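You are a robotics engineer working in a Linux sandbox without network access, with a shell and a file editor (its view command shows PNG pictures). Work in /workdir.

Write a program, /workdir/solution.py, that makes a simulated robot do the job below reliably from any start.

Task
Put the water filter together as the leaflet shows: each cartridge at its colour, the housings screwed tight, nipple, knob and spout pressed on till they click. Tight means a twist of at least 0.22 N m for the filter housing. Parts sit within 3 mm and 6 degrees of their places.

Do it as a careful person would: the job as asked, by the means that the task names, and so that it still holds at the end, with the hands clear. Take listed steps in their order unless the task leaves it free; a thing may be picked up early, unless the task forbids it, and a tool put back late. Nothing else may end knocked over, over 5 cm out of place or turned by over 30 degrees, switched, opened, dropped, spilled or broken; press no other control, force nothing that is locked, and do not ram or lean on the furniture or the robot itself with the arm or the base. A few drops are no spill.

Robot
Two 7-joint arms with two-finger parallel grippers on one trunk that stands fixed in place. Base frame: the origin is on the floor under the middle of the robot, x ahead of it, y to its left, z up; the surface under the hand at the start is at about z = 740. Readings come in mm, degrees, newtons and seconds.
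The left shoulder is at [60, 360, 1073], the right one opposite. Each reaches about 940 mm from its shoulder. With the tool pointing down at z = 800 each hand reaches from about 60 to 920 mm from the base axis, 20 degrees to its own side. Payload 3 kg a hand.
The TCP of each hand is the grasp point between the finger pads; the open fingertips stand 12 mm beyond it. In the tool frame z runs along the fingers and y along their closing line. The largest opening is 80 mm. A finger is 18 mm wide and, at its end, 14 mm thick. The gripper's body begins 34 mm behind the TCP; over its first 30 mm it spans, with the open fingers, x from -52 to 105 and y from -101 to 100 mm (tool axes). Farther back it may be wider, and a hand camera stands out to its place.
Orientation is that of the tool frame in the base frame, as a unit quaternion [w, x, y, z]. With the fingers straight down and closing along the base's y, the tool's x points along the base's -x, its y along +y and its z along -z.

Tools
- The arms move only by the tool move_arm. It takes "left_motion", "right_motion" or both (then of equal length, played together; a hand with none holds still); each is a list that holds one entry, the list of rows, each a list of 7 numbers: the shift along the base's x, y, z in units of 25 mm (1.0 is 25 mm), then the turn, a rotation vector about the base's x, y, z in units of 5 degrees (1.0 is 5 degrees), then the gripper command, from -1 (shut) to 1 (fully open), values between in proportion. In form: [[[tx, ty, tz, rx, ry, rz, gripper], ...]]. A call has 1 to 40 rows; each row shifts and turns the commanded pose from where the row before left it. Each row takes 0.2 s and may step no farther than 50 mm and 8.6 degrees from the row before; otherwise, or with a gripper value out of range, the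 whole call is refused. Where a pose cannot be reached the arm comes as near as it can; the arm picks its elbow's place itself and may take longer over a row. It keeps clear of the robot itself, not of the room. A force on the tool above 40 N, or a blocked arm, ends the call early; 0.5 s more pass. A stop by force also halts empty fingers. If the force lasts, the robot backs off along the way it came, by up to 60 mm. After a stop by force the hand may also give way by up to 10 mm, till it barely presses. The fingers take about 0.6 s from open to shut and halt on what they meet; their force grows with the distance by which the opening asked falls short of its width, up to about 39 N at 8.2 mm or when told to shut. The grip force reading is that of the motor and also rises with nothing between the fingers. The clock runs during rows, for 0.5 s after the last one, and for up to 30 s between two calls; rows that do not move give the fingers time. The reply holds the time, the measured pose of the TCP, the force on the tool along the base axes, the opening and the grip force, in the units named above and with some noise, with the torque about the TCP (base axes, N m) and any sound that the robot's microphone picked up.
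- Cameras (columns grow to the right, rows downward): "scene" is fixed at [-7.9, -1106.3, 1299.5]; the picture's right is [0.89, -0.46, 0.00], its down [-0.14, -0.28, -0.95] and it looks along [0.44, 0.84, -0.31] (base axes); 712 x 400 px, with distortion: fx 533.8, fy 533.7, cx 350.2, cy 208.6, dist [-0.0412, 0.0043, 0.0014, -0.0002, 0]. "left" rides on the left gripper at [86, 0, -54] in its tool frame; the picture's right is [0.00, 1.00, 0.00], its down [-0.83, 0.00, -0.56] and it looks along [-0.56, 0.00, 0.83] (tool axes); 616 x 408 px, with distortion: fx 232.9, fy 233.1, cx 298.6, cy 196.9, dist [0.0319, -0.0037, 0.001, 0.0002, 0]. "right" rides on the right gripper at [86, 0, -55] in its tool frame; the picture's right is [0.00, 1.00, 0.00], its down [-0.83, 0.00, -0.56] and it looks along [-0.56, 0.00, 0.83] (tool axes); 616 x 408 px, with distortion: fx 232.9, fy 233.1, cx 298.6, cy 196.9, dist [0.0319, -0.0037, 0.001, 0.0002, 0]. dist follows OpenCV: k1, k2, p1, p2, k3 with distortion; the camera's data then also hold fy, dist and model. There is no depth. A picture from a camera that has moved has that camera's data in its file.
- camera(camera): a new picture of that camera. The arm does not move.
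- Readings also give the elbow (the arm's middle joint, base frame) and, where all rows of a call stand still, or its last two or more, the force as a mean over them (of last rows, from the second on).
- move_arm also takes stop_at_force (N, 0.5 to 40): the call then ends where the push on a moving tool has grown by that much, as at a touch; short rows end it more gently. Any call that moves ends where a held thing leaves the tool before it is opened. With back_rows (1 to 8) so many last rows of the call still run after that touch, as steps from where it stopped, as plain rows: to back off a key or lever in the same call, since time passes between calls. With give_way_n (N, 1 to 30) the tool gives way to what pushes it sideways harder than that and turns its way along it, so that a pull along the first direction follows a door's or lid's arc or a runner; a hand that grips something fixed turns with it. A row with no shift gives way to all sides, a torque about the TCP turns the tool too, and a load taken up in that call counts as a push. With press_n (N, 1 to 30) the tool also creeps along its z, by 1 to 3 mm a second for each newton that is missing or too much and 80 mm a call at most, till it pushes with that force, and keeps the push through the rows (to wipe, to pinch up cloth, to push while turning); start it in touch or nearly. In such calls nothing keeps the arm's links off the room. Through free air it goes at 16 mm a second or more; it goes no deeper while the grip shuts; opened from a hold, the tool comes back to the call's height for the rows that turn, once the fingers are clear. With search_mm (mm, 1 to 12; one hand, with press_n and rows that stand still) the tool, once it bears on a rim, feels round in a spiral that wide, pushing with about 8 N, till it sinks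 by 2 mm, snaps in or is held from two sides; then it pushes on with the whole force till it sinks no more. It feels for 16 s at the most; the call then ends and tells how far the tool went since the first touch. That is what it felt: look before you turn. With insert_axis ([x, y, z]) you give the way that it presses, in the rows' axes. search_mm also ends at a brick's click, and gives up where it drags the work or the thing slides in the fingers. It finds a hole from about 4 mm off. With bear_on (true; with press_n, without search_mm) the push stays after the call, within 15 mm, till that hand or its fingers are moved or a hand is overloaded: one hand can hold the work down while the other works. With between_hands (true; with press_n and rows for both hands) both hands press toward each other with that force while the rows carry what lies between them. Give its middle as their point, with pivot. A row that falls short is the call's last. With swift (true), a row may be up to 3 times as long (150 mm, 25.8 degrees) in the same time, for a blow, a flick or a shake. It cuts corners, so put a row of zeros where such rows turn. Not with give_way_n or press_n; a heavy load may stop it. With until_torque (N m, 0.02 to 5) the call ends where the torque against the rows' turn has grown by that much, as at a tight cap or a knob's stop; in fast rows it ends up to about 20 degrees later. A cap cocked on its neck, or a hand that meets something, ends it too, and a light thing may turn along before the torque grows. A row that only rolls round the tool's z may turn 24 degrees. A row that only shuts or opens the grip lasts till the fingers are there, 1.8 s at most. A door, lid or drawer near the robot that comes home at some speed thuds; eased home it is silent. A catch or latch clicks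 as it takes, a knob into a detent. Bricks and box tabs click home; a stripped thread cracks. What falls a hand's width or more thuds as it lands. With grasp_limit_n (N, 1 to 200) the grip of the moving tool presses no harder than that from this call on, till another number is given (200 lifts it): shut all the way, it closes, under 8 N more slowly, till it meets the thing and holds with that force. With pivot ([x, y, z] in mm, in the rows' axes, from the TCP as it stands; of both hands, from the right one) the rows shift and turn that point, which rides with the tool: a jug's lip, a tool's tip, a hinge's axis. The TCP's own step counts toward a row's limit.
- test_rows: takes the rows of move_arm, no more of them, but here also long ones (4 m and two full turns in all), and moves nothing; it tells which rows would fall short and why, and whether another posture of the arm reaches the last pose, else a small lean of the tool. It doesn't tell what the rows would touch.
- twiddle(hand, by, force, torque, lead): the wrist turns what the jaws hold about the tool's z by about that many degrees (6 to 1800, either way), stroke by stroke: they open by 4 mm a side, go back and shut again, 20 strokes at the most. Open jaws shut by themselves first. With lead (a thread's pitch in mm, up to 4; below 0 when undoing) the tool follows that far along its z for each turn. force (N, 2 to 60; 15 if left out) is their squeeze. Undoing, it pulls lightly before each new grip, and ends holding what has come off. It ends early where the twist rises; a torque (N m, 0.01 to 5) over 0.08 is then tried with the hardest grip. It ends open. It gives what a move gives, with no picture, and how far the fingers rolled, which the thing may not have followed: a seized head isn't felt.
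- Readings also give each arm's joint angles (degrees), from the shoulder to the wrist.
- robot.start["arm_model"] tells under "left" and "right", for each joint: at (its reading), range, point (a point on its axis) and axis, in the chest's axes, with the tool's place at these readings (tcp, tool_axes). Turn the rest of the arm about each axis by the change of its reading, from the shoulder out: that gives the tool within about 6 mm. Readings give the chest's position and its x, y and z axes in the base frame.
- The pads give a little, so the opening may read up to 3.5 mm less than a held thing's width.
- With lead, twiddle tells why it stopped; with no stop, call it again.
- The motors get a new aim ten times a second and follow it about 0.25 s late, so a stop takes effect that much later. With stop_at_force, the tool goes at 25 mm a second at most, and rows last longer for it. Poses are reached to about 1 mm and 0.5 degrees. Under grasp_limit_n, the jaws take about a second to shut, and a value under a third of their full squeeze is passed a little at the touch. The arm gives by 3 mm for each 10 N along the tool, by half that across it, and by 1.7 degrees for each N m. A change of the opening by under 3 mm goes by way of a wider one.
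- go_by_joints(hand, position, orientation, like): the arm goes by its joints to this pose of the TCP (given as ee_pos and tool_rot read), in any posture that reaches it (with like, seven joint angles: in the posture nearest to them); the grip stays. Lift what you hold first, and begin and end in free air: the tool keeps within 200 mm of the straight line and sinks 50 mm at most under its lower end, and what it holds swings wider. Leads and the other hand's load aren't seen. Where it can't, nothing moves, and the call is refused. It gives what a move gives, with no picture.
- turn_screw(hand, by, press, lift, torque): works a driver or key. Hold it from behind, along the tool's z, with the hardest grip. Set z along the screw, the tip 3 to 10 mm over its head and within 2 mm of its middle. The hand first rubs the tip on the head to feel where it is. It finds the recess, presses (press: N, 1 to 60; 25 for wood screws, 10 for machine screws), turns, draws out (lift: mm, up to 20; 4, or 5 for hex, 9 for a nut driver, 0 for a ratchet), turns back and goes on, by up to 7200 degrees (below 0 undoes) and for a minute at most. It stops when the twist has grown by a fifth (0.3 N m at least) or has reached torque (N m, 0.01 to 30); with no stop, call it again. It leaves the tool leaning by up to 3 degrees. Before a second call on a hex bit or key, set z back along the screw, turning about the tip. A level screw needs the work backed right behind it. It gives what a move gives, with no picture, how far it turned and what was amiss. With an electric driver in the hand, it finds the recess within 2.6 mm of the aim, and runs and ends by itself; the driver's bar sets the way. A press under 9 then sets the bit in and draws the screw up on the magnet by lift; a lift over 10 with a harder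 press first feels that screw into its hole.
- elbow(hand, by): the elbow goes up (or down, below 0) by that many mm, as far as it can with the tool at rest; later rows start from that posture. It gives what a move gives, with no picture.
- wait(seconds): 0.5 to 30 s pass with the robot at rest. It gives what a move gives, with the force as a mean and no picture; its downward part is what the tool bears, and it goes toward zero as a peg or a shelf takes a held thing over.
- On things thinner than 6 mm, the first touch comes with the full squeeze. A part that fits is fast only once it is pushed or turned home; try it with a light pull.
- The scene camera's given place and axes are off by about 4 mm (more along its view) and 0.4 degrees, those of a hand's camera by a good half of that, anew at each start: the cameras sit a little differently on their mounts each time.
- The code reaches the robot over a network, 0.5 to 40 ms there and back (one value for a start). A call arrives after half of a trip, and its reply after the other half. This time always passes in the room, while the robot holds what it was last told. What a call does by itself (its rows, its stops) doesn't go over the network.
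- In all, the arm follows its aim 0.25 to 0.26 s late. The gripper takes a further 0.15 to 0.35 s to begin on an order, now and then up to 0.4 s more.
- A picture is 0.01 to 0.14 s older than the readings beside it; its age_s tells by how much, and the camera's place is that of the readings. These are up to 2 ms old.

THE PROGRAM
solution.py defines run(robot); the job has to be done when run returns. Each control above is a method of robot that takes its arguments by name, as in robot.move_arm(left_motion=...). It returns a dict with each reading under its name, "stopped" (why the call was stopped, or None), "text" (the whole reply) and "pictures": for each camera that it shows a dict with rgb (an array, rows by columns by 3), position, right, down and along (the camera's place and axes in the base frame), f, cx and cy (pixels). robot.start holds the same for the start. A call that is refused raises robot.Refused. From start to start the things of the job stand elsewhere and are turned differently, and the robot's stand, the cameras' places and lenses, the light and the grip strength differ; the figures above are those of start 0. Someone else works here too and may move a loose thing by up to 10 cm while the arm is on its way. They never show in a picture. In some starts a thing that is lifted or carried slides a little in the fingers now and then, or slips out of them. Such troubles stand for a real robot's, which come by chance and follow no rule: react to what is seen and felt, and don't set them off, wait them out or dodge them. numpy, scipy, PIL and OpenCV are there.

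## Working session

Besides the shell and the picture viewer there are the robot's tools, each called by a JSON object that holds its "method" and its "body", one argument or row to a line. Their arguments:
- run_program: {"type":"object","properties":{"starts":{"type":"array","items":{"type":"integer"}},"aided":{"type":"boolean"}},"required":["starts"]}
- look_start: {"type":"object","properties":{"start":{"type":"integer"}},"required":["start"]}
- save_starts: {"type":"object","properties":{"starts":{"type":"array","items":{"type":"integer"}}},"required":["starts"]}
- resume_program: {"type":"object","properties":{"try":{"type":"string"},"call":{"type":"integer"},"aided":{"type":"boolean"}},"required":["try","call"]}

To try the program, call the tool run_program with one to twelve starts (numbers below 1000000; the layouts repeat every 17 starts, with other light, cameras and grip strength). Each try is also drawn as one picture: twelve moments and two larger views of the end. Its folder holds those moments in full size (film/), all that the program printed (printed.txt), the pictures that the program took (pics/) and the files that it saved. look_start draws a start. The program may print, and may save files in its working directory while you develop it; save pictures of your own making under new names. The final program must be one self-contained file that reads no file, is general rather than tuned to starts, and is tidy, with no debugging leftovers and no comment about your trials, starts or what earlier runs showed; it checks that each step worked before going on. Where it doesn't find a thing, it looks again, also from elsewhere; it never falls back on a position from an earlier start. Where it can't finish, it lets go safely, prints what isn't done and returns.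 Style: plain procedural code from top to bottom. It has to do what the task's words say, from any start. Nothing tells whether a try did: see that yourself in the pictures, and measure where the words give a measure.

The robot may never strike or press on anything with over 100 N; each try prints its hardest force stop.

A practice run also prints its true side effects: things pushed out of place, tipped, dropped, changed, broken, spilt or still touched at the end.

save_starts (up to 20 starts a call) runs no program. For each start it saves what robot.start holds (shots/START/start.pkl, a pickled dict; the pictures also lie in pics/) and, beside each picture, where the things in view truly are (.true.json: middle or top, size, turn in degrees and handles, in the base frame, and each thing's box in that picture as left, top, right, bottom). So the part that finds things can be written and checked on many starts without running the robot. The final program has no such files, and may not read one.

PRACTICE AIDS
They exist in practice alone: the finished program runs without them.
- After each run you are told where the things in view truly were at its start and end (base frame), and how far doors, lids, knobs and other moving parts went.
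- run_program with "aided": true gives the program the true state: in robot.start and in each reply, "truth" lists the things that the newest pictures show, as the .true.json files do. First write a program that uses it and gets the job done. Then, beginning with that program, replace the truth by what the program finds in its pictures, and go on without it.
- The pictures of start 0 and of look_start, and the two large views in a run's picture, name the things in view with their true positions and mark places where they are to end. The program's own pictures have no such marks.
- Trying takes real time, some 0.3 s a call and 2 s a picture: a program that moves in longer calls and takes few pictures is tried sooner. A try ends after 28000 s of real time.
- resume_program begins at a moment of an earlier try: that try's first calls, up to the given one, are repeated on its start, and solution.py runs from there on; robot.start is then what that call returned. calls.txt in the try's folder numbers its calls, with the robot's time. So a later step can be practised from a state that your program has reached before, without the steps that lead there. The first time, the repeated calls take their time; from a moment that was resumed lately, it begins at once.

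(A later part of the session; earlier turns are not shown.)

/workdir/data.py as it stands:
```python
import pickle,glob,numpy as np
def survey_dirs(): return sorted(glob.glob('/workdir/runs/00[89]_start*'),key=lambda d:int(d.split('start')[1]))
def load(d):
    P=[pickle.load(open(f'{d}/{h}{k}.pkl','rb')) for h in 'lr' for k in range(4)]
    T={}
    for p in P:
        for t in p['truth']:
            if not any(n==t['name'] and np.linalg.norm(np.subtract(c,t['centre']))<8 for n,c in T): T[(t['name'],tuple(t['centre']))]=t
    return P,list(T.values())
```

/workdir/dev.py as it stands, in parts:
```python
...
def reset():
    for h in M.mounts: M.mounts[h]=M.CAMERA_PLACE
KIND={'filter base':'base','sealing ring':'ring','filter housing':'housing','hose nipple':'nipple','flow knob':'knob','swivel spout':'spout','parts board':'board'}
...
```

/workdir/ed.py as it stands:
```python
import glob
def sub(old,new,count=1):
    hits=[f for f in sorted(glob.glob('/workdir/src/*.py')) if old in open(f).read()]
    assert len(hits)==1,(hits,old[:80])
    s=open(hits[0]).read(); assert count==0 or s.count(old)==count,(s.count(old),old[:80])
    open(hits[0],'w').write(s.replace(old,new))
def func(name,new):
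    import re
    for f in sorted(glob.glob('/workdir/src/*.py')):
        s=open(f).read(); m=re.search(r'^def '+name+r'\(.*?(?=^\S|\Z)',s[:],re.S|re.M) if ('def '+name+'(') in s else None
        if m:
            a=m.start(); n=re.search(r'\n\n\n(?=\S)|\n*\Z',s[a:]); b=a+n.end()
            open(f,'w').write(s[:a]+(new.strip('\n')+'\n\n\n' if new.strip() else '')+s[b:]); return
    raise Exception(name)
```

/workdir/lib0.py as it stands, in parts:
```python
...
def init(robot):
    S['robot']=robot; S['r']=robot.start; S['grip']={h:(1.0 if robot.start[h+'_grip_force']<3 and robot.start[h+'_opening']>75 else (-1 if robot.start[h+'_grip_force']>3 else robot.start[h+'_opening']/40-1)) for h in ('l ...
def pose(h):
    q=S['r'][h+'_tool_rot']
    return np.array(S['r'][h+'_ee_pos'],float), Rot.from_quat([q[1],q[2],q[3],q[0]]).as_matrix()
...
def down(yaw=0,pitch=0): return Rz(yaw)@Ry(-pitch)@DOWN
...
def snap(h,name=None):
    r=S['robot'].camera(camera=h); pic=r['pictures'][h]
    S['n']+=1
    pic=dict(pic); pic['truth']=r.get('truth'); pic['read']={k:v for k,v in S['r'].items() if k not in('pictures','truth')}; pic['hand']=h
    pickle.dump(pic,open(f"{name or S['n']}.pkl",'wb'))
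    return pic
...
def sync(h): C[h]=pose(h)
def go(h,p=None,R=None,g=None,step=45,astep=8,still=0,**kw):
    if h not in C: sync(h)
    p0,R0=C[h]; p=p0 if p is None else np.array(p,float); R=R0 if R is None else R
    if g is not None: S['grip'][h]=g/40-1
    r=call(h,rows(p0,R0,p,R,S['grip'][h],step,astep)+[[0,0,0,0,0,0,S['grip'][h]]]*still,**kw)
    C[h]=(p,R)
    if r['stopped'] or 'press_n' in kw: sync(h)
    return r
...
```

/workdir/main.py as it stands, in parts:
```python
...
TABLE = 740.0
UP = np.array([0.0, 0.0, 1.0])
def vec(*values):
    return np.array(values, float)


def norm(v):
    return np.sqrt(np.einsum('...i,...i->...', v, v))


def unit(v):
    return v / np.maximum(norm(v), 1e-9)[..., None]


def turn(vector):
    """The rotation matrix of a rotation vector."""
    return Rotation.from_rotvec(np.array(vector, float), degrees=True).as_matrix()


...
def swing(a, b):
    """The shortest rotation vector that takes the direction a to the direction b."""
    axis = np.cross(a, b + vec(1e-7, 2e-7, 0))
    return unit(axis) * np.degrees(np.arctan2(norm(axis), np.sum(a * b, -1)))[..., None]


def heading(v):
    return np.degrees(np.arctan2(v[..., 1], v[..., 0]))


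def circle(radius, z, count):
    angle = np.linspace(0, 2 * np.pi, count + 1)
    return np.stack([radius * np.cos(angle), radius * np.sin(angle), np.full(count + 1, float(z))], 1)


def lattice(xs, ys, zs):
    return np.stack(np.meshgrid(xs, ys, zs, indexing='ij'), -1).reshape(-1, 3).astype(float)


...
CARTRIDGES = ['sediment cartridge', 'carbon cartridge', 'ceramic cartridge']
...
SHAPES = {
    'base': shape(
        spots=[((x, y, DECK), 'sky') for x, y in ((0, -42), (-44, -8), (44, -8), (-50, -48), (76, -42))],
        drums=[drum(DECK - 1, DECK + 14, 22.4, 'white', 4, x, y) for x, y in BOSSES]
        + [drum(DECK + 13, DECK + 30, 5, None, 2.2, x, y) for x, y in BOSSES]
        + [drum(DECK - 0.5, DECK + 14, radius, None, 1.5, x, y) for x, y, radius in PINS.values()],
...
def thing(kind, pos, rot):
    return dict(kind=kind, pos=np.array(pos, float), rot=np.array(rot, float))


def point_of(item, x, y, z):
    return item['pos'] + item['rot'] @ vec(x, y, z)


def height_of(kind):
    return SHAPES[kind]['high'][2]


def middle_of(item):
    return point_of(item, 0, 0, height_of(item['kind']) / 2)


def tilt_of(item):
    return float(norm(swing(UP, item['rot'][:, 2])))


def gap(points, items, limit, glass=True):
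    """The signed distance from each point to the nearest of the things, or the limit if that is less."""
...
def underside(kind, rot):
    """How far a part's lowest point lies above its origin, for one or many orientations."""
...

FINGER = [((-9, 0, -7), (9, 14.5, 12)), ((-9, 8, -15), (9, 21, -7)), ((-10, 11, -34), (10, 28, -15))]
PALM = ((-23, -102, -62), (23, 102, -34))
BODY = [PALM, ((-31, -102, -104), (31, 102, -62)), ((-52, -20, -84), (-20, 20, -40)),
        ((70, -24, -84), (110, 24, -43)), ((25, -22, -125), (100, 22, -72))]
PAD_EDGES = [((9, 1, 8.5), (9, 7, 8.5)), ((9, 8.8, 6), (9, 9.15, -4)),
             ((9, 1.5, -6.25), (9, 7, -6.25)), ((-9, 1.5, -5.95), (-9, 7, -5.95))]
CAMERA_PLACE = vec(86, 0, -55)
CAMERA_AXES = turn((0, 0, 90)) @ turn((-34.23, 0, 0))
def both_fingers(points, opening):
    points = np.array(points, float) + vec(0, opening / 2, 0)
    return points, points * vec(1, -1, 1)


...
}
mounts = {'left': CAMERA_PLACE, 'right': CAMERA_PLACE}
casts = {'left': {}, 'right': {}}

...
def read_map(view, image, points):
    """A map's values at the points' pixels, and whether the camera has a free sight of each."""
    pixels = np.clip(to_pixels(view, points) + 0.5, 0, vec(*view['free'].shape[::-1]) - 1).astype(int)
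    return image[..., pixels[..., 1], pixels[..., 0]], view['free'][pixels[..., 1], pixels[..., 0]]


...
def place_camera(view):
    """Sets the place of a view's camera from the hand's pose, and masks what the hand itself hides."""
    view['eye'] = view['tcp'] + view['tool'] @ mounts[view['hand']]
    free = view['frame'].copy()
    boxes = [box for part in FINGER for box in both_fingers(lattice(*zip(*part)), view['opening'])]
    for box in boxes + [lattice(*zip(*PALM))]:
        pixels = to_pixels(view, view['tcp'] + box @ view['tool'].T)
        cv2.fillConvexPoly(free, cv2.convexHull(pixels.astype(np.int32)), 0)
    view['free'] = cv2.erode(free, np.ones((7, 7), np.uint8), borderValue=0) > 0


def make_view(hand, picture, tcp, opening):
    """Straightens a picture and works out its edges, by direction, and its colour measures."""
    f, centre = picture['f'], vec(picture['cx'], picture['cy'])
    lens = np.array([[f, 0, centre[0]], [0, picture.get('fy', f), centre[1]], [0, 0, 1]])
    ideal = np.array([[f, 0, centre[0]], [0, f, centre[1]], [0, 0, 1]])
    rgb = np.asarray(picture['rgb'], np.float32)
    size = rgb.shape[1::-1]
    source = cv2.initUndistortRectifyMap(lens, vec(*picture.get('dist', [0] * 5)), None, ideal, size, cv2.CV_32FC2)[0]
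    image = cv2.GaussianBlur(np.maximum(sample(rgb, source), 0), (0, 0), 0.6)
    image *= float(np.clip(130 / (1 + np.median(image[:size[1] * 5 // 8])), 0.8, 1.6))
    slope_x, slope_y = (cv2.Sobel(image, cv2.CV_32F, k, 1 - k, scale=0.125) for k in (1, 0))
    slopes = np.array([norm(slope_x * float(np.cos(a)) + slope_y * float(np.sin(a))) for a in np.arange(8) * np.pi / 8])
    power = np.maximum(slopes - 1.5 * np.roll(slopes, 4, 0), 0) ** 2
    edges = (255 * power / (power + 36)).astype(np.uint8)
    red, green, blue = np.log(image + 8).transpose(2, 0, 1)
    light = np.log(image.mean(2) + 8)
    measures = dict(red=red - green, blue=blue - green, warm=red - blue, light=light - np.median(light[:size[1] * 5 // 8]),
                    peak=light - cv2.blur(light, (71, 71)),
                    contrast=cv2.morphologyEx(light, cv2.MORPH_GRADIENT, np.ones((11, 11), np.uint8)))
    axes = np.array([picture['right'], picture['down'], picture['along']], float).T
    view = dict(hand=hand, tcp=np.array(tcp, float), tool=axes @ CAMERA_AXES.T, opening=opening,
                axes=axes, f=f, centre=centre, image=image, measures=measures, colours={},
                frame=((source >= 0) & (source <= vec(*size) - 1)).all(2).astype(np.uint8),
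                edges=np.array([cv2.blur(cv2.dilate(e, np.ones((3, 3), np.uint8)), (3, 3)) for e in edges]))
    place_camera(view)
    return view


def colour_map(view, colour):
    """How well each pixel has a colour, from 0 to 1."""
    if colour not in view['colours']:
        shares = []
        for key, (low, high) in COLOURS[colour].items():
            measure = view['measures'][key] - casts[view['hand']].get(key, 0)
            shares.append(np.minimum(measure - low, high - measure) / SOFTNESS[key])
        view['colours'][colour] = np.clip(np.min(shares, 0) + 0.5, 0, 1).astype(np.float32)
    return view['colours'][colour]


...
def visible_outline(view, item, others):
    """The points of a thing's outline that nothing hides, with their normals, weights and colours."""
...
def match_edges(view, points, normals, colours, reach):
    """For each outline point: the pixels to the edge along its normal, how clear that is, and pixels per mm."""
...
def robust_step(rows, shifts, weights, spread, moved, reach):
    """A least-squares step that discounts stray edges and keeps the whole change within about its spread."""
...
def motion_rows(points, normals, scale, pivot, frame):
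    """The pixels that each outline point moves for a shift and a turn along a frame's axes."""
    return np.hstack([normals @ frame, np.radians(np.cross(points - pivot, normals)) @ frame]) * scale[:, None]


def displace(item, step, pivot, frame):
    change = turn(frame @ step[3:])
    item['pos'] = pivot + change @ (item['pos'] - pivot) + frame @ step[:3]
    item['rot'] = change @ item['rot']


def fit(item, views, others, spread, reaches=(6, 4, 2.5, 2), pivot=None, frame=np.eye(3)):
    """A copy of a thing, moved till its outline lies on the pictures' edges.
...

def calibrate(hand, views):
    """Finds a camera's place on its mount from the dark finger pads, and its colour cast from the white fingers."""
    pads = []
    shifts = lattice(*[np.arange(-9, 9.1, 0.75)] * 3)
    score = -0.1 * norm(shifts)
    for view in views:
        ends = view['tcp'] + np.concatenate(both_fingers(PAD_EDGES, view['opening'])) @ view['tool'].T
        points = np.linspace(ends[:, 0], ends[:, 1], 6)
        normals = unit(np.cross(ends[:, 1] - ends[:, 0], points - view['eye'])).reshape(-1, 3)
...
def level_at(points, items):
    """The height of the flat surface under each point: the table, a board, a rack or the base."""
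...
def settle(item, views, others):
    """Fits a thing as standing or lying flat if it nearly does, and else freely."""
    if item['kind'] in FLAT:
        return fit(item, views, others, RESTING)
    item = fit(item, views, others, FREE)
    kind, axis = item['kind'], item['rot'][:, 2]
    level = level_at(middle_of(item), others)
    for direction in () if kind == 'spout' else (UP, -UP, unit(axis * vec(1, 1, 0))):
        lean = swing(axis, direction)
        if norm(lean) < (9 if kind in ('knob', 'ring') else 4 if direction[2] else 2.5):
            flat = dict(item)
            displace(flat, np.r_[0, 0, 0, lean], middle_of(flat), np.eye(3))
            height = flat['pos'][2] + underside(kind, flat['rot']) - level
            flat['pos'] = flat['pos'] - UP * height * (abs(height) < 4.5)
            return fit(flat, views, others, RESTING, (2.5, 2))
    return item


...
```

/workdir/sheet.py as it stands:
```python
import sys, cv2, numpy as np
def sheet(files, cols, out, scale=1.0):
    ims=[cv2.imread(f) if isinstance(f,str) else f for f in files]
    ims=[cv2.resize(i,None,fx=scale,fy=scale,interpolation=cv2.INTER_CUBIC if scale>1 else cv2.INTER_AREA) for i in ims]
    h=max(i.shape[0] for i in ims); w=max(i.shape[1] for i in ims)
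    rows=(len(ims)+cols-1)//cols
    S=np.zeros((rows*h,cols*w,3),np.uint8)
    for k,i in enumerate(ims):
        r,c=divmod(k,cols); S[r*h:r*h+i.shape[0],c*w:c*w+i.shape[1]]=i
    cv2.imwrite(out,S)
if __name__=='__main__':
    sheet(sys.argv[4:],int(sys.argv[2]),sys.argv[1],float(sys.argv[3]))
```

View /workdir/v/c.png

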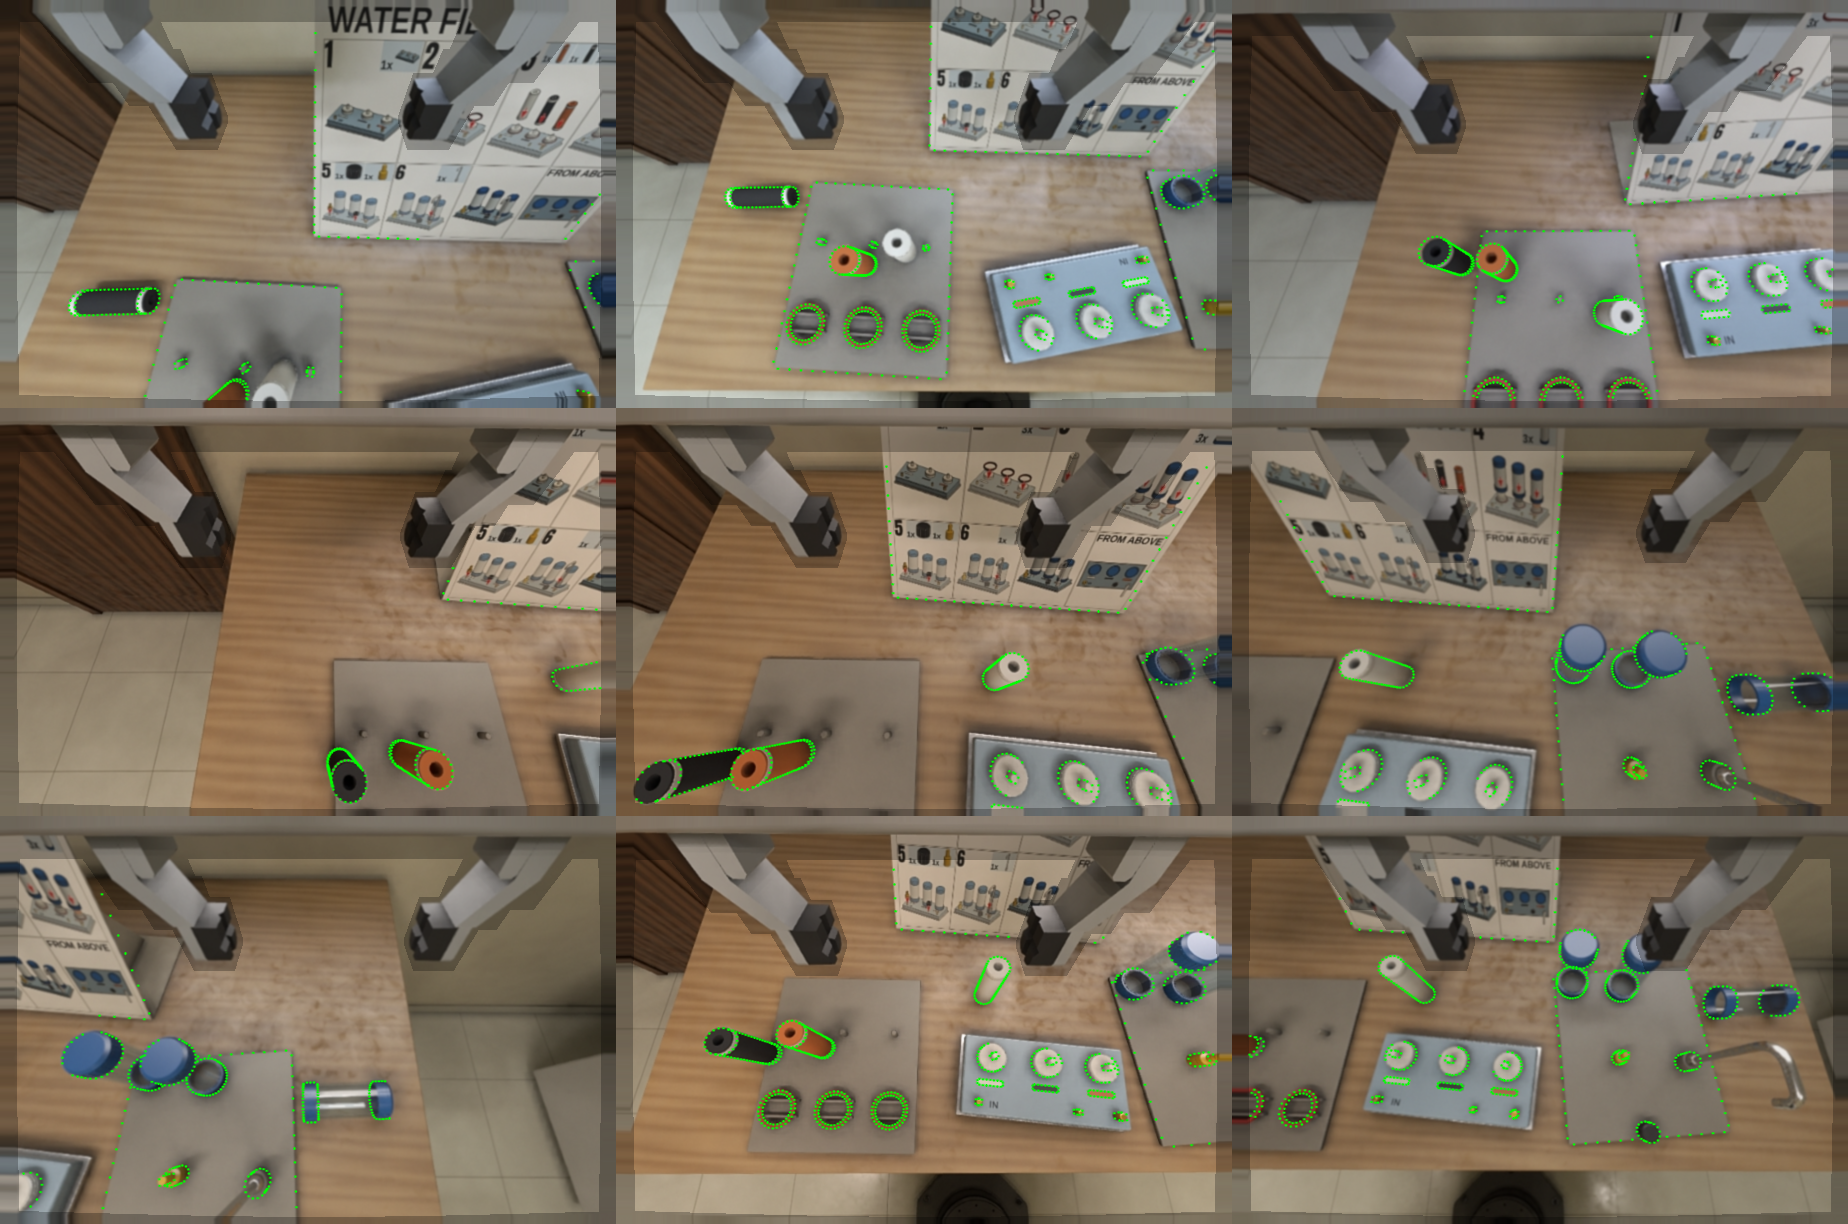

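```bash
cd /workdir && python - <<'E'
from ed import *
sub("mounts = {'left': CAMERA_PLACE, 'right': CAMERA_PLACE}\ncasts = {'left': {}, 'right': {}}","cameras = {hand: dict(place=CAMERA_PLACE, axes=CAMERA_AXES, cast={}) for hand in HANDS}")
sub("FINGER = [(","HANDS = ('left', 'right')\nFINGER = [(")
sub("""    view['eye'] = view['tcp'] + view['tool'] @ mounts[view['hand']]
""","""    view['eye'] = view['tcp'] + view['tool'] @ cameras[view['hand']]['place']
    view['axes'] = view['tool'] @ cameras[view['hand']]['axes']
""")
sub("Sets the place of a view's camera from the hand's pose,","Sets the pose of a view's camera from the hand's,")
sub("                axes=axes, f=f,","                f=f,")
sub("casts[view['hand']].get","cameras[view['hand']]['cast'].get")
func('calibrate','''
def pad_outline(view):
    """Points on the edges of the dark finger pads, with their normals, weights and colours."""
    ends = view['tcp'] + np.concatenate(both_fingers(PAD_EDGES, view['opening'])) @ view['tool'].T
    points = np.linspace(ends[:, 0], ends[:, 1], 6)
    normals = unit(np.cross(ends[:, 1] - ends[:, 0], points - view['eye']))
    return points.reshape(-1, 3), normals.reshape(-1, 3), np.ones(6 * len(ends)), []


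def find_fingers(view):
    """Sets a camera's place on its mount roughly by the dark pads, and its colour cast by the white fingers."""
    def on_fingers(points):
        return view['tcp'] + np.concatenate(both_fingers(points, view['opening'])) @ view['tool'].T

    shifts = lattice(*[np.arange(-10.5, 10.6, 0.75)] * 3)
    offsets = shifts @ view['tool'].T
    score = -0.1 * norm(shifts)
    points, normals, _, _ = pad_outline(view)
    for point, direction in zip(points, heading(normals @ view['axes'])):
        score += read_map(view, view['edges'][round(direction / 22.5) % 8], point - offsets)[0] / 255
    for point in on_fingers(lattice([9], [3, 5, 7], [-4, 0, 3, 6])):
        score += read_map(view, colour_map(view, 'black'), point - offsets)[0]
    camera = cameras[view['hand']]
    camera['place'] = camera['place'] + shifts[score.argmax()]
    place_camera(view)
    white = on_fingers([(9, 11.5, 0), (9, 15, -11), (9, 18, -15), (9, 21, -19)])
    camera['cast'] = {key: float(read_map(view, view['measures'][key], white)[0].mean()) for key in ('red', 'blue', 'warm')}
    view['colours'].clear()


def calibrate(views, items):
    """Finds how the cameras sit on their mounts, from the finger pads and from things that rest flat."""
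    spread = vec(*[4, 4, 4, 0.15, 0.15, 0.15] * 2, *[10, 10, 0.1, 0.01, 0.01, 5] * len(items))
    moved = np.zeros(len(spread))
    for reach in (3, 2, 2):
        found = []
        for view in views:
            place_camera(view)
            sources = [pad_outline(view)] + [visible_outline(view, item, items)[:4] for item in items]
            for k, (points, normals, weights, colours) in enumerate(sources):
                if len(points) > 3:
                    shift, clear, scale = match_edges(view, points, normals, colours, reach)
                    rows = np.zeros((len(points), 2 + len(items), 6))
                    rows[:, HANDS.index(view['hand'])] = -motion_rows(points, normals, scale, view['eye'], view['tool'])
                    if k:
                        rows[:, 1 + k] = motion_rows(points, normals, scale, items[k - 1]['pos'], np.eye(3))
                    found.append((rows.reshape(len(points), -1), shift, weights * clear))
        step = robust_step(*(np.concatenate(column) for column in zip(*found)), spread, moved, reach)
        moved += step
        for camera, change in zip(cameras.values(), step.reshape(-1, 6)):
            camera.update(place=camera['place'] + change[:3], axes=turn(change[3:]) @ camera['axes'])
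        for item, change in zip(items, step.reshape(-1, 6)[2:]):
            displace(item, change, item['pos'], np.eye(3))
    for view in views:
        place_camera(view)
''')
s=open('dev.py').read().replace("for h in M.mounts: M.mounts[h]=M.CAMERA_PLACE","for h in M.HANDS: M.cameras[h].update(place=M.CAMERA_PLACE,axes=M.CAMERA_AXES,cast={})")
open('dev.py','w').write(s)
E
cat > t3.py <<'E'
from dev import *
A=[]
for d in survey_dirs():
    s=int(d.split('start')[1]); known,m=pickle.load(open(f'v/known{s}.pkl','rb'))
    P,T=load(d); V=[view(p) for p in P]; row=[]
    if s==4: print([(i['pos'],i['rot'][:,2]) for i in known if 'carbon' in i['kind']],[t for t in T if 'carbon' in t['name']])
    for ks in ((),('base',),('base','board'),('base','board','ring','housing','nipple','knob')):
        reset()
        for i in (0,4): M.place_camera(V[i]); M.find_fingers(V[i])
        M.calibrate(V,[])
        if ks: M.calibrate(V,[dict(f) for f in known if f['kind'] in ks and M.tilt_of(f)<1])
        E=[];ms=[]
        for f in known:
            if f['kind'] in('spout','leaflet','board','racks','socket'): continue
            g=M.fit(f,V,known,M.FREE,(3,2)); c=M.middle_of(g); ms.append(g['match'])
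            e=min([(c-t['centre']) for t in T if KIND.get(t['name'],t['name'])==f['kind']],key=np.linalg.norm)
            if np.linalg.norm(e)<6: E.append(e)
        row.append([*np.median(E,0),np.median(np.linalg.norm(np.array(E)[:,:2],axis=1)),np.mean(ms)])
    A.append(row)
A=np.array(A); print(A.mean(0)); print(A.std(0)); print(A[5])
E
python t3.py
```

```text
[(array([701.94, 620.68, 747.07]), array([-0.,  0.,  1.]))] [{'name': 'carbon cartridge', 'centre': [701.0, 621.0, 792.0], 'size': [34.0, 36.0, 105.0], 'yaw': -146.0, 'tilt': 0, 'foot_top_z': [740.0, 845.0]}]
[[-0.35 -0.33  0.04  0.94  0.79]
 [-0.4  -0.39  0.01  0.87  0.8 ]
 [-0.36 -0.26  0.12  0.81  0.8 ]
 [ 0.13 -0.51  0.07  0.79  0.8 ]]
[[0.56 0.4  0.37 0.33 0.02]
 [0.49 0.28 0.24 0.3  0.02]
 [0.61 0.25 0.21 0.37 0.02]
 [0.34 0.23 0.25 0.18 0.02]]
[[ 0.21 -0.2  -0.31  0.81  0.79]
 [ 0.27 -0.37 -0.43  0.62  0.83]
 [ 0.18 -0.08 -0.2   0.45  0.82]
 [ 0.37 -0.31 -0.32  0.78  0.83]]
```

```bash
cd /workdir && cat > src/d_plan.py <<'E'
# ---------------------------------------------------------------- planning
# A tool pose is (place, axes). A hold is a tool pose in the frame of the part that it grips.

DOWN = np.diag([-1.0, 1.0, -1.0])
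UPPER_ARM, FOREARM, FULL_STRETCH = 326.6, 392.8, 712.0
SPINS = np.arange(0, 360, 10)

# For each part: its width between the pads, the squeeze, the heights on its axis at which it may be
# gripped, and the largest slant between its axis and the fingers with which it is put in place.
GRIPS = {
    'ring': dict(width=55, squeeze=25, heights=[10.5], slant=0),
    'housing': dict(width=54, squeeze=200, heights=[117, 63], slant=0),
    'nipple': dict(width=22, squeeze=200, heights=[17], slant=45),
    'knob': dict(width=28, squeeze=200, heights=[15], slant=45),
    'spout': dict(width=11, squeeze=200, heights=[151, 120], slant=90),
}
GRIPS.update({name: dict(width=34, squeeze=200, heights=[86, 52], slant=45) for name in CARTRIDGES})
shoulders = {}


def balls(low, high, radius):
    """Balls that fill a box, as rows of x, y, z and radius."""
    low, high = vec(*low) + radius, vec(*high) - radius
    centres = lattice(*(np.linspace(a, b, 1 + int(np.ceil((b - a) / radius / 1.5))) for a, b in zip(low, high)))
    return np.c_[centres, np.full(len(centres), radius)]


def posture(hand, place, axes):
    """For tool poses, with the elbow up: the wrist's middle, its hinge, the forearm's direction, and the
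    angles by which the wrist is bent and twisted."""
    fingers = axes[..., 2]
    out = unit((place - 207 * fingers - shoulders[hand]) * vec(1, 1, 0))
    for _ in range(3):
        wrist = place - 207 * fingers - 88 * out
        span = wrist - shoulders[hand]
        ahead = unit(span * vec(1, 1, 0))
        cosine = (norm(span) ** 2 + FOREARM ** 2 - UPPER_ARM ** 2) / (2 * norm(span) * FOREARM)
        dip = (np.arccos(np.clip(cosine, -1, 1)) - np.arcsin(unit(span)[..., 2]) + np.radians(12))[..., None]
        forearm = ahead * np.cos(dip) - UP * np.sin(dip)
        hinge = np.cross(forearm, fingers)
        hinge = unit(hinge * np.sign(np.sum(hinge * np.cross(UP, ahead), -1) + 0.3 * norm(hinge))[..., None]
                     + 0.1 * np.cross(UP, ahead))
        out = unit(np.cross(fingers, hinge))
    bend = np.degrees(np.arctan2(np.sum(forearm * out, -1), np.sum(forearm * fingers, -1)))
    twist = np.degrees(np.arctan2(-np.sum(axes[..., 1] * out, -1), -np.sum(axes[..., 0] * out, -1)))
    return wrist, hinge, forearm, bend, wrapped(twist + (45 if hand == 'left' else -45))


def hand_balls(hand, place, axes, openings):
    """The hand and the wrist at many tool poses as balls, with radii that include a margin."""
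    finger = np.vstack([balls(*box, 4) for box in FINGER])
    parts = [np.c_[side, finger[:, 3]] for opening in openings for side in both_fingers(finger[:, :3], opening)]
    parts += [balls(*box, 12) + vec(0, 0, 0, 6) for box in BODY] + [FLANGE + vec(0, 0, 0, 8)]
    local = np.vstack(parts)
    wrist, hinge, forearm, _, _ = posture(hand, place, axes)
    links = [wrist + k * hinge for k in (-75, 0, 75)] + [wrist + k * hinge - 90 * forearm for k in (-50, 50)]
    centres = np.concatenate([local[:, :3] @ axes.transpose(0, 2, 1) + place[:, None], np.stack(links, 1)], 1)
    return centres, np.r_[local[:, 3], [75] * len(links)]


def pose_costs(hand, place, axes, openings, others, part=None, lift=60):
    """How awkward each tool pose is, coming straight down to it: infinite if out of reach or touching something."""
    cost = (norm(swing(-UP, axes[..., 2])) / 30) ** 2 + 8 * axes[:, 2, 1] ** 2
    cost[axes[:, 2, 2] > -0.2] = np.inf
    for height in (0, lift):
        wrist, _, _, bend, twist = posture(hand, place + height * UP, axes)
        stretch = norm(wrist - shoulders[hand])
        cost += (np.maximum(stretch - 680, 0) / 30) ** 2 + (np.maximum(25 - bend, 0) / 30) ** 2 + (twist / 150) ** 4
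        cost[(stretch > FULL_STRETCH) | (stretch < 260) | (bend < -15) | (bend > 150) | (abs(twist) > 150)] = np.inf
    for height in (0, 25, 55):
        alive = np.flatnonzero(np.isfinite(cost))
        if not len(alive):
            break
        centres, radii = hand_balls(hand, place[alive] + height * UP, axes[alive], openings)
        cost[alive[(centres[..., 2] - radii).min(1) < TABLE + 0.5]] = np.inf
        for other in others:
            if height == 0 or other['kind'] == 'spout':
                room = room_around(centres, radii, [other], 24)
                near = 0 if other['kind'] == 'board' else 3 * (1 - room / 24) ** 2
                cost[alive] += np.where(room < 0.5, np.inf, near)
        if part is not None:
            cost[alive[room_around(centres[:, radii > 5], radii[radii > 5] - 4, [part], 1) < 0]] = np.inf
    return cost


def room_around(centres, radii, items, limit):
    """For each row of balls, how far the nearest of them stays from the things, up to a limit."""
    return np.min([gap(centres[:, radii == radius], items, limit + radius).min(1) - radius for radius in set(radii)], 0)


def styles_of(kind):
    """The ways to grip a part: slant of the fingers to its axis, height on it, and how far the pads stay back."""
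    slants = [0] if kind == 'ring' else range(-135, 136, 15)
    return [(slant, height, back) for slant in slants for height in GRIPS[kind]['heights'] for back in (0, 2.5, 6)
            if (height == GRIPS[kind]['heights'][0] or abs(slant) >= 60) and (kind != 'ring' or back < 3)]


def hold_of(style, spin):
    slant, height, back = style
    axes = turn(np.multiply.outer(spin, UP)) @ turn((0, slant, 0)) @ DOWN
    return height * UP - back * axes[..., 2], axes


def tool_pose(part, hold):
    return hold[0] @ part['rot'].T + part['pos'], part['rot'] @ hold[1]


def hold_costs(hand, part, others):
    """How awkward it is to grip a part or to let go of it, for each style and each spin round its axis."""
    kind, grip = part['kind'], GRIPS[part['kind']]
    styles = styles_of(kind)
    seated = 'seat' in part
    if kind == 'ring' and seated:
        part = dict(part, pos=part['pos'] + 2.5 * UP)
    costs = np.full((len(styles), len(SPINS)), np.inf)
    for k, (slant, height, back) in enumerate(styles):
        if abs(slant) <= grip['slant'] or not seated:
            place, axes = tool_pose(part, hold_of(styles[k], SPINS))
            costs[k] = pose_costs(hand, place, axes, (grip['width'], grip['width'] + 16), others, part,
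                                  135 if kind == 'housing' and seated else 60)
            costs[k] += back / 5 + (height != grip['heights'][0]) + (slant != 0) * (1.0 if seated else 0.2)
    if kind == 'spout':
        costs += np.where(SPINS % 90, np.inf, np.where(SPINS % 180, 0, 4) + 6 * (SPINS == 90))
    return costs


def squared_up(part):
    """The same round part, with its y axis level, so that the fingers can close level across it."""
    if part['kind'] == 'spout':
        return part
    return dict(part, rot=turn(heading(part['rot'][:, 2]) * UP) @ turn((0, tilt_of(part), 0)))


def reversed_part(part):
    """The part turned end for end in the same space."""
    return dict(part, pos=point_of(part, 0, 0, height_of(part['kind'])), rot=part['rot'] @ DOWN)


def station(part, others, lean=0):
    """A pose of a part with the costs of taking it from there and of leaving it there, perhaps leaning."""
    part = squared_up(part)
    take = {hand: hold_costs(hand, part, others) for hand in HANDS}
    if not lean:
        return dict(part=part, take=take, left_as=part, leave=take)
    leaning = rested(part['kind'], middle_of(part), part['rot'] @ turn((0, lean, 0)), others)
    return dict(part=part, take=take, left_as=leaning, leave={hand: hold_costs(hand, leaning, others) for hand in HANDS})


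def rested(kind, spot, rot, others):
    """A part that rests with its middle over a spot."""
    pos = spot - rot[:, 2] * height_of(kind) / 2
    pos[2] = level_at(spot, others) - underside(kind, rot)
    return thing(kind, pos, rot)


def carry_plan(source, target):
    """The cheapest way for one hand to take a part from one station to another."""
    kind, plans = source['part']['kind'], []
    for hand in HANDS:
        spin_apart = abs(wrapped(SPINS[:, None] - SPINS + heading(source['part']['rot'][:, 1])
                                 - heading(target['left_as']['rot'][:, 1])))
        turning = np.where(SPINS[:, None] == SPINS, 0, np.inf) if kind == 'spout' else spin_apart / 300
        total = source['take'][hand][:, :, None] + target['leave'][hand][:, None, :] + turning
        style, first, last = np.unravel_index(total.argmin(), total.shape)
        goal = dict(target['left_as'], rot=target['left_as']['rot'] @ turn((SPINS[last] - SPINS[first]) * UP))
        plans.append(dict(cost=total.min(), hand=hand, part=source['part'], goal=goal,
                          hold=hold_of(styles_of(kind)[style], SPINS[first])))
    return min(plans, key=cost_of)


def cost_of(plan):
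    return plan['cost']


def free_spots(others, radius, count):
    """Level places on or between the boards with room round them, the roomiest first and well apart."""
    corners = [point_of(item, x, y, 0)[:2] for item in others if item['kind'] in ('base', 'board')
               for x, y, _ in lattice(*zip(SHAPES[item['kind']]['low'], SHAPES[item['kind']]['high']))]
    hull = cv2.convexHull(np.array(corners, np.float32))
    spots = lattice(np.arange(380, 860, 15), np.arange(-600, 601, 15), [0])
    inside = np.array([cv2.pointPolygonTest(hull, (x, y), True) for x, y, _ in spots])
    spots[:, 2] = level_at(spots, others)
    level = (level_at(spots[:, None] + circle(radius + 8, 0, 12), others) == spots[:, 2:]).all(1)
    room = gap(spots + 12 * UP, [item for item in others if item['kind'] != 'board'], 150)
    merit = np.where(level & (inside > radius + 15) & (room > radius + 14), room + np.minimum(inside, 80), -np.inf)
    merit -= abs(spots[:, 1]) / 4
    chosen = []
    while len(chosen) < count and np.isfinite(merit.max()):
        chosen.append(spots[merit.argmax()])
        merit[norm(spots - chosen[-1]) < 70] = -np.inf
    return chosen


def sources_of(part, others):
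    """The stations from which a loose part can be taken. A cartridge is alike at both ends."""
    if part['kind'] in CARTRIDGES and tilt_of(part) > 40:
        return [station(part, others), station(reversed_part(part), others)]
    return [station(part, others)]


def stopovers(kind, others, lying):
    """Stations at which a part can be set down to be gripped anew, standing or lying."""
    lean = 20 if kind in ('knob', 'nipple') else 0
    if not lying:
        return [] if kind == 'spout' else [
            station(rested(kind, spot, turn(yaw * UP) @ turn((0, 0.01, 0)), others), others, tilt)
            for k, spot in enumerate(free_spots(others, GRIPS[kind]['width'] / 2, 12))
            for yaw, tilt in [(0, 0)] + [(yaw, lean) for yaw in range(0, 360, 90) if lean and k < 3]]
    return [station(rested(kind, spot, turn(yaw * UP) @ turn((0, 90, 0)) @ turn(spin * UP), others), others, lean)
            for spot in free_spots(others, height_of(kind) / 2 + 5, 3) if kind != 'ring'
            for yaw in range(0, 360, 45) for spin in ((0, 180) if kind == 'spout' else (0,))]


def roundabout_plan(sources, targets, others):
    """The first leg of the cheapest way to a seat on which the part is set down once or twice."""
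    kind, stops, plan = sources[0]['part']['kind'], [], dict(cost=np.inf)
    for lying in (False, True):
        stops += stopovers(kind, others, lying)
        onward = [min(carry_plan(stop, target)['cost'] for target in targets) for stop in stops]
        for _ in range(2):
            for source in sources:
                for stop, rest in zip(stops, onward):
                    leg = carry_plan(source, stop)
                    plan = min(plan, dict(leg, cost=leg['cost'] + rest + 6), key=cost_of)
            if np.isfinite(plan['cost']):
                return plan
            onward = [min([own] + [carry_plan(stop, then)['cost'] + rest + 6 for then, rest in zip(stops, onward)
                                   if np.isfinite(rest)]) for stop, own in zip(stops, onward)]
    return plan


def plan_step(seats, things):
    """The next carry toward filling one of the seats, or None. A part that is in the way is moved aside."""
    def without(*items):
        return [other for other in things if not any(other is item for item in items)]

    def best_plan(part, others, direct):
        sources = sources_of(part, others)
        targets = [station(seat, others) for seat in seats if seat['kind'] == part['kind']]
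        if direct or not any(np.isfinite(cost).any() for source in sources for cost in source['take'].values()):
            plan = min((carry_plan(source, target) for source in sources for target in targets), key=cost_of)
        else:
            plan = roundabout_plan(sources, targets, others)
        return dict(plan, loose=part)

    loose = [item for item in things if item['kind'] in GRIPS and 'seat' not in item]
    wanted = [part for part in loose if any(seat['kind'] == part['kind'] for seat in seats)]
    plan = dict(cost=np.inf)
    for direct in (True, False):
        for part in wanted:
            if direct or plan['cost'] > 22:
                plan = min(plan, best_plan(part, without(part), direct), key=cost_of)
    if np.isfinite(plan['cost']):
        return plan
    pairs = [(norm(middle_of(part) - middle_of(other)), k) for part in wanted for k, other in enumerate(loose)
             if other is not part]
    for distance, k in sorted(pairs):
        others = without(loose[k])
        legs = [carry_plan(source, stop) for source in sources_of(loose[k], others) if distance < 190
                for stop in stopovers(loose[k]['kind'], others, False)
                if min(norm(middle_of(stop['part']) - middle_of(part)) for part in wanted) > max(150, distance + 40)]
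        plan = min(legs + [plan], key=cost_of)
        if np.isfinite(plan['cost']):
            return dict(plan, loose=loose[k])
    return None


def steer(hand, pose):
    """A tool pose as six numbers that can be blended: its place, its lean, and its yaw within the wrist's range."""
    place, axes = pose
    lean = swing(-UP, axes[:, 2])
    expected = heading(place - shoulders[hand]) + posture(hand, place, axes)[4] + (-45 if hand == 'left' else 45)
    return np.r_[place, lean[:2], expected + wrapped(heading(turn(-lean) @ -axes[:, 0]) - expected)]


def blend(hand, poses, stride=45.0, least=1):
    """The places and axes, in steps that fit into a row each, of a way through some tool poses."""
    marks = [steer(hand, pose) for pose in poses]
    way = [marks[0]]
    for a, b in zip(marks, marks[1:]):
        count = int(np.ceil(max(least, norm((b - a)[:3]) / stride, (norm((b - a)[3:5]) + abs(b - a)[5]) / 8.4)))
        way += list(np.linspace(a, b, count + 1)[1:])
    way = np.array(way)
    return way[:, :3], turn(way[:, 3:] * vec(1, 1, 0)) @ turn(way[:, 3:] * UP) @ DOWN


def route(hand, start, end, things, load=None):
    """Tool poses that lead up, across and down, no higher than it takes to clear everything."""
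    def raised(pose, height):
        place = vec(*pose[0][:2], max(height, pose[0][2]))
        excess = norm(posture(hand, place, pose[1])[0] - shoulders[hand]) - FULL_STRETCH
        return place - max(excess, 0) * 1.1 * unit((place - shoulders[hand]) * vec(1, 1, 0)), pose[1]

    for height in np.arange(min(start[0][2], end[0][2], 1100), 1161, 20):
        poses = [raised(start, height), raised(end, height)]
        places, axes = blend(hand, poses, 20)
        centres, radii = hand_balls(hand, places, axes, (20, 80))
        if load is not None:
            centres = np.concatenate([centres, load @ axes.transpose(0, 2, 1) + places[:, None]], 1)
            radii = np.r_[radii, np.full(len(load), 4.0)]
        if room_around(centres, radii, things, 20).min() > 15 and (centres[..., 2] - radii).min() > TABLE + 20:
            break
    return poses + [end]


E
python - <<'E'
from ed import *
sub("def circle(","def wrapped(angle):\n    return (angle + 180) % 360 - 180\n\n\ndef circle(")
sub("PAD_EDGES = ","FLANGE = np.array([(0, 0, z, 48) for z in (-135, -170, -205, -245, -285)], float)\nPAD_EDGES = ")
sub("(abs(height) < 4.5)","(abs(height) < (12 if kind in CARTRIDGES and direction[2] else 4.5))")
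E
cat > t8.py <<'E'
from dev import *
M.shoulders.update(left=M.vec(60,360,1073),right=M.vec(60,-360,1073))
from scipy.spatial.transform import Rotation as Rot
for f in ['runs/008_start12/l0.pkl','runs/008_start12/r1.pkl','runs/003_start0/3.pkl','runs/003_start0/11.pkl','runs/007_start0/15.pkl']:
    p=pickle.load(open(f,'rb')); h=p['hand']; r=p['read']; q=r[h+'_tool_rot']; R=Rot.from_quat(q[1:]+q[:1]).as_matrix()
    w,hg,fa,b,t=M.posture(h,np.array(r[h+'_ee_pos']),R); print(h,r[h+'_joint angles'],w,round(b),round(t),M.steer(h,(np.array(r[h+'_ee_pos']),R)))
E
python t8.py
cat lib0.py > solution.py && cat >> solution.py <<'E'
def brief(h): return ''
def run(robot):
    init(robot); sync('left'); sync('right')
    go('left',[520,300,1100]); go('right',[560,-150,1000])
    go('left',[560,170,1120],down(-90,50),still=2)
    for yaw in (-45,0,45,90,135,180):
        go('right',None,down(yaw),still=2); snap('left')
E
```

```text
left [7.7, 10.8, 11.5, 102.5, 3.5, 83.9, 18.5] [ 558.63  195.35 1293.69] 84 62 [ 574.9   169.9  1070.8     0.08   17.95    0.23]
right [-4.9, 29.6, -6.5, 76.7, 0.8, 85.6, -11.1] [ 670.06 -464.62 1279.85] 86 -36 [ 712.2  -479.4  1059.4    -0.11   11.93   -0.  ]
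left [-1.3, 14.7, 28.7, 124.0, -10.4, 43.3, -85.7] [ 481.64  145.33 1137.96] 43 -48 [ 560.9   105.3   931.3     0.02   -0.26 -120.  ]
right [2.9, 31.3, 41.3, 110.6, -40.0, 43.6, -112.4] [ 455.66  -11.91 1105.  ] 36 86 [549.3   53.7  911.3   -0.1  -10.1  180.12]
right [20.4, 35.1, 8.7, 109.9, 11.4, 50.6, -144.3] [ 533.9  -104.27 1021.12] 52 102 [545.3  -58.   801.3    5.51  19.35 164.  ]
```

{"method": "run_program", "body": {
  "starts": [0],
  "aided": true
}}

```text
start 0: the program ran to its end; ended at 18 s after 15 calls; force stops 0; side effects: none; picture: runs/013_start0/film.png
truly, at the start (base frame, mm): filter base middle [530.0, 54.0, 771.0], turned 75.0 degrees; sealing ring middle [500.0, 473.0, 758.0], turned -87.0 degrees; sediment cartridge middle [589.0, 289.0, 800.0], turned 31.0 degrees; sealing ring middle [504.0, 385.0, 758.0], turned -87.0 degrees; carbon cartridge middle [574.0, 499.0, 800.0], turned 18.0 degrees; sealing ring middle [508.0, 297.0, 758.0], turned -87.0 degrees; ceramic cartridge middle [679.0, 455.0, 800.0], turned -85.0 degrees; filter housing middle [712.0, -168.0, 811.0], turned -56.0 degrees; filter housing middle [711.0, -286.0, 811.0], turned 159.0 degrees; filter housing middle [655.0, -416.0, 803.0], turned -82.0 degrees; hose nipple middle [566.0, -160.0, 770.0], turned -121.0 degrees; flow knob middle [568.0, -235.0, 759.0], turned 38.0 degrees; swivel spout middle [534.0, -335.0, 838.0], turned -90.0 degrees; parts board middle [599.0, -255.0, 757.0], turned -90.0 degrees; parts board middle [589.0, 389.0, 753.0], turned -87.0 degrees; leaflet middle [886.0, -2.0, 873.0], turned -86.0 degrees
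truly, at the end (base frame, mm): filter base middle [530.0, 54.0, 771.0], turned 75.0 degrees; sealing ring middle [500.0, 473.0, 758.0], turned -87.0 degrees; sediment cartridge middle [589.0, 289.0, 800.0], turned 31.0 degrees; sealing ring middle [504.0, 385.0, 758.0], turned -87.0 degrees; carbon cartridge middle [574.0, 499.0, 800.0], turned 18.0 degrees; sealing ring middle [508.0, 297.0, 758.0], turned -87.0 degrees; ceramic cartridge middle [679.0, 455.0, 800.0], turned -85.0 degrees; filter housing middle [712.0, -168.0, 811.0], turned -56.0 degrees; filter housing middle [711.0, -286.0, 811.0], turned 159.0 degrees; filter housing middle [655.0, -416.0, 803.0], turned -82.0 degrees; hose nipple middle [566.0, -160.0, 770.0], turned -121.0 degrees; flow knob middle [568.0, -235.0, 759.0], turned 38.0 degrees; swivel spout middle [534.0, -335.0, 838.0], turned -90.0 degrees; parts board middle [599.0, -255.0, 757.0], turned -90.0 degrees; leaflet middle [886.0, -2.0, 873.0], turned -86.0 degrees; parts board middle [589.0, 389.0, 753.0], turned -87.0 degrees
```

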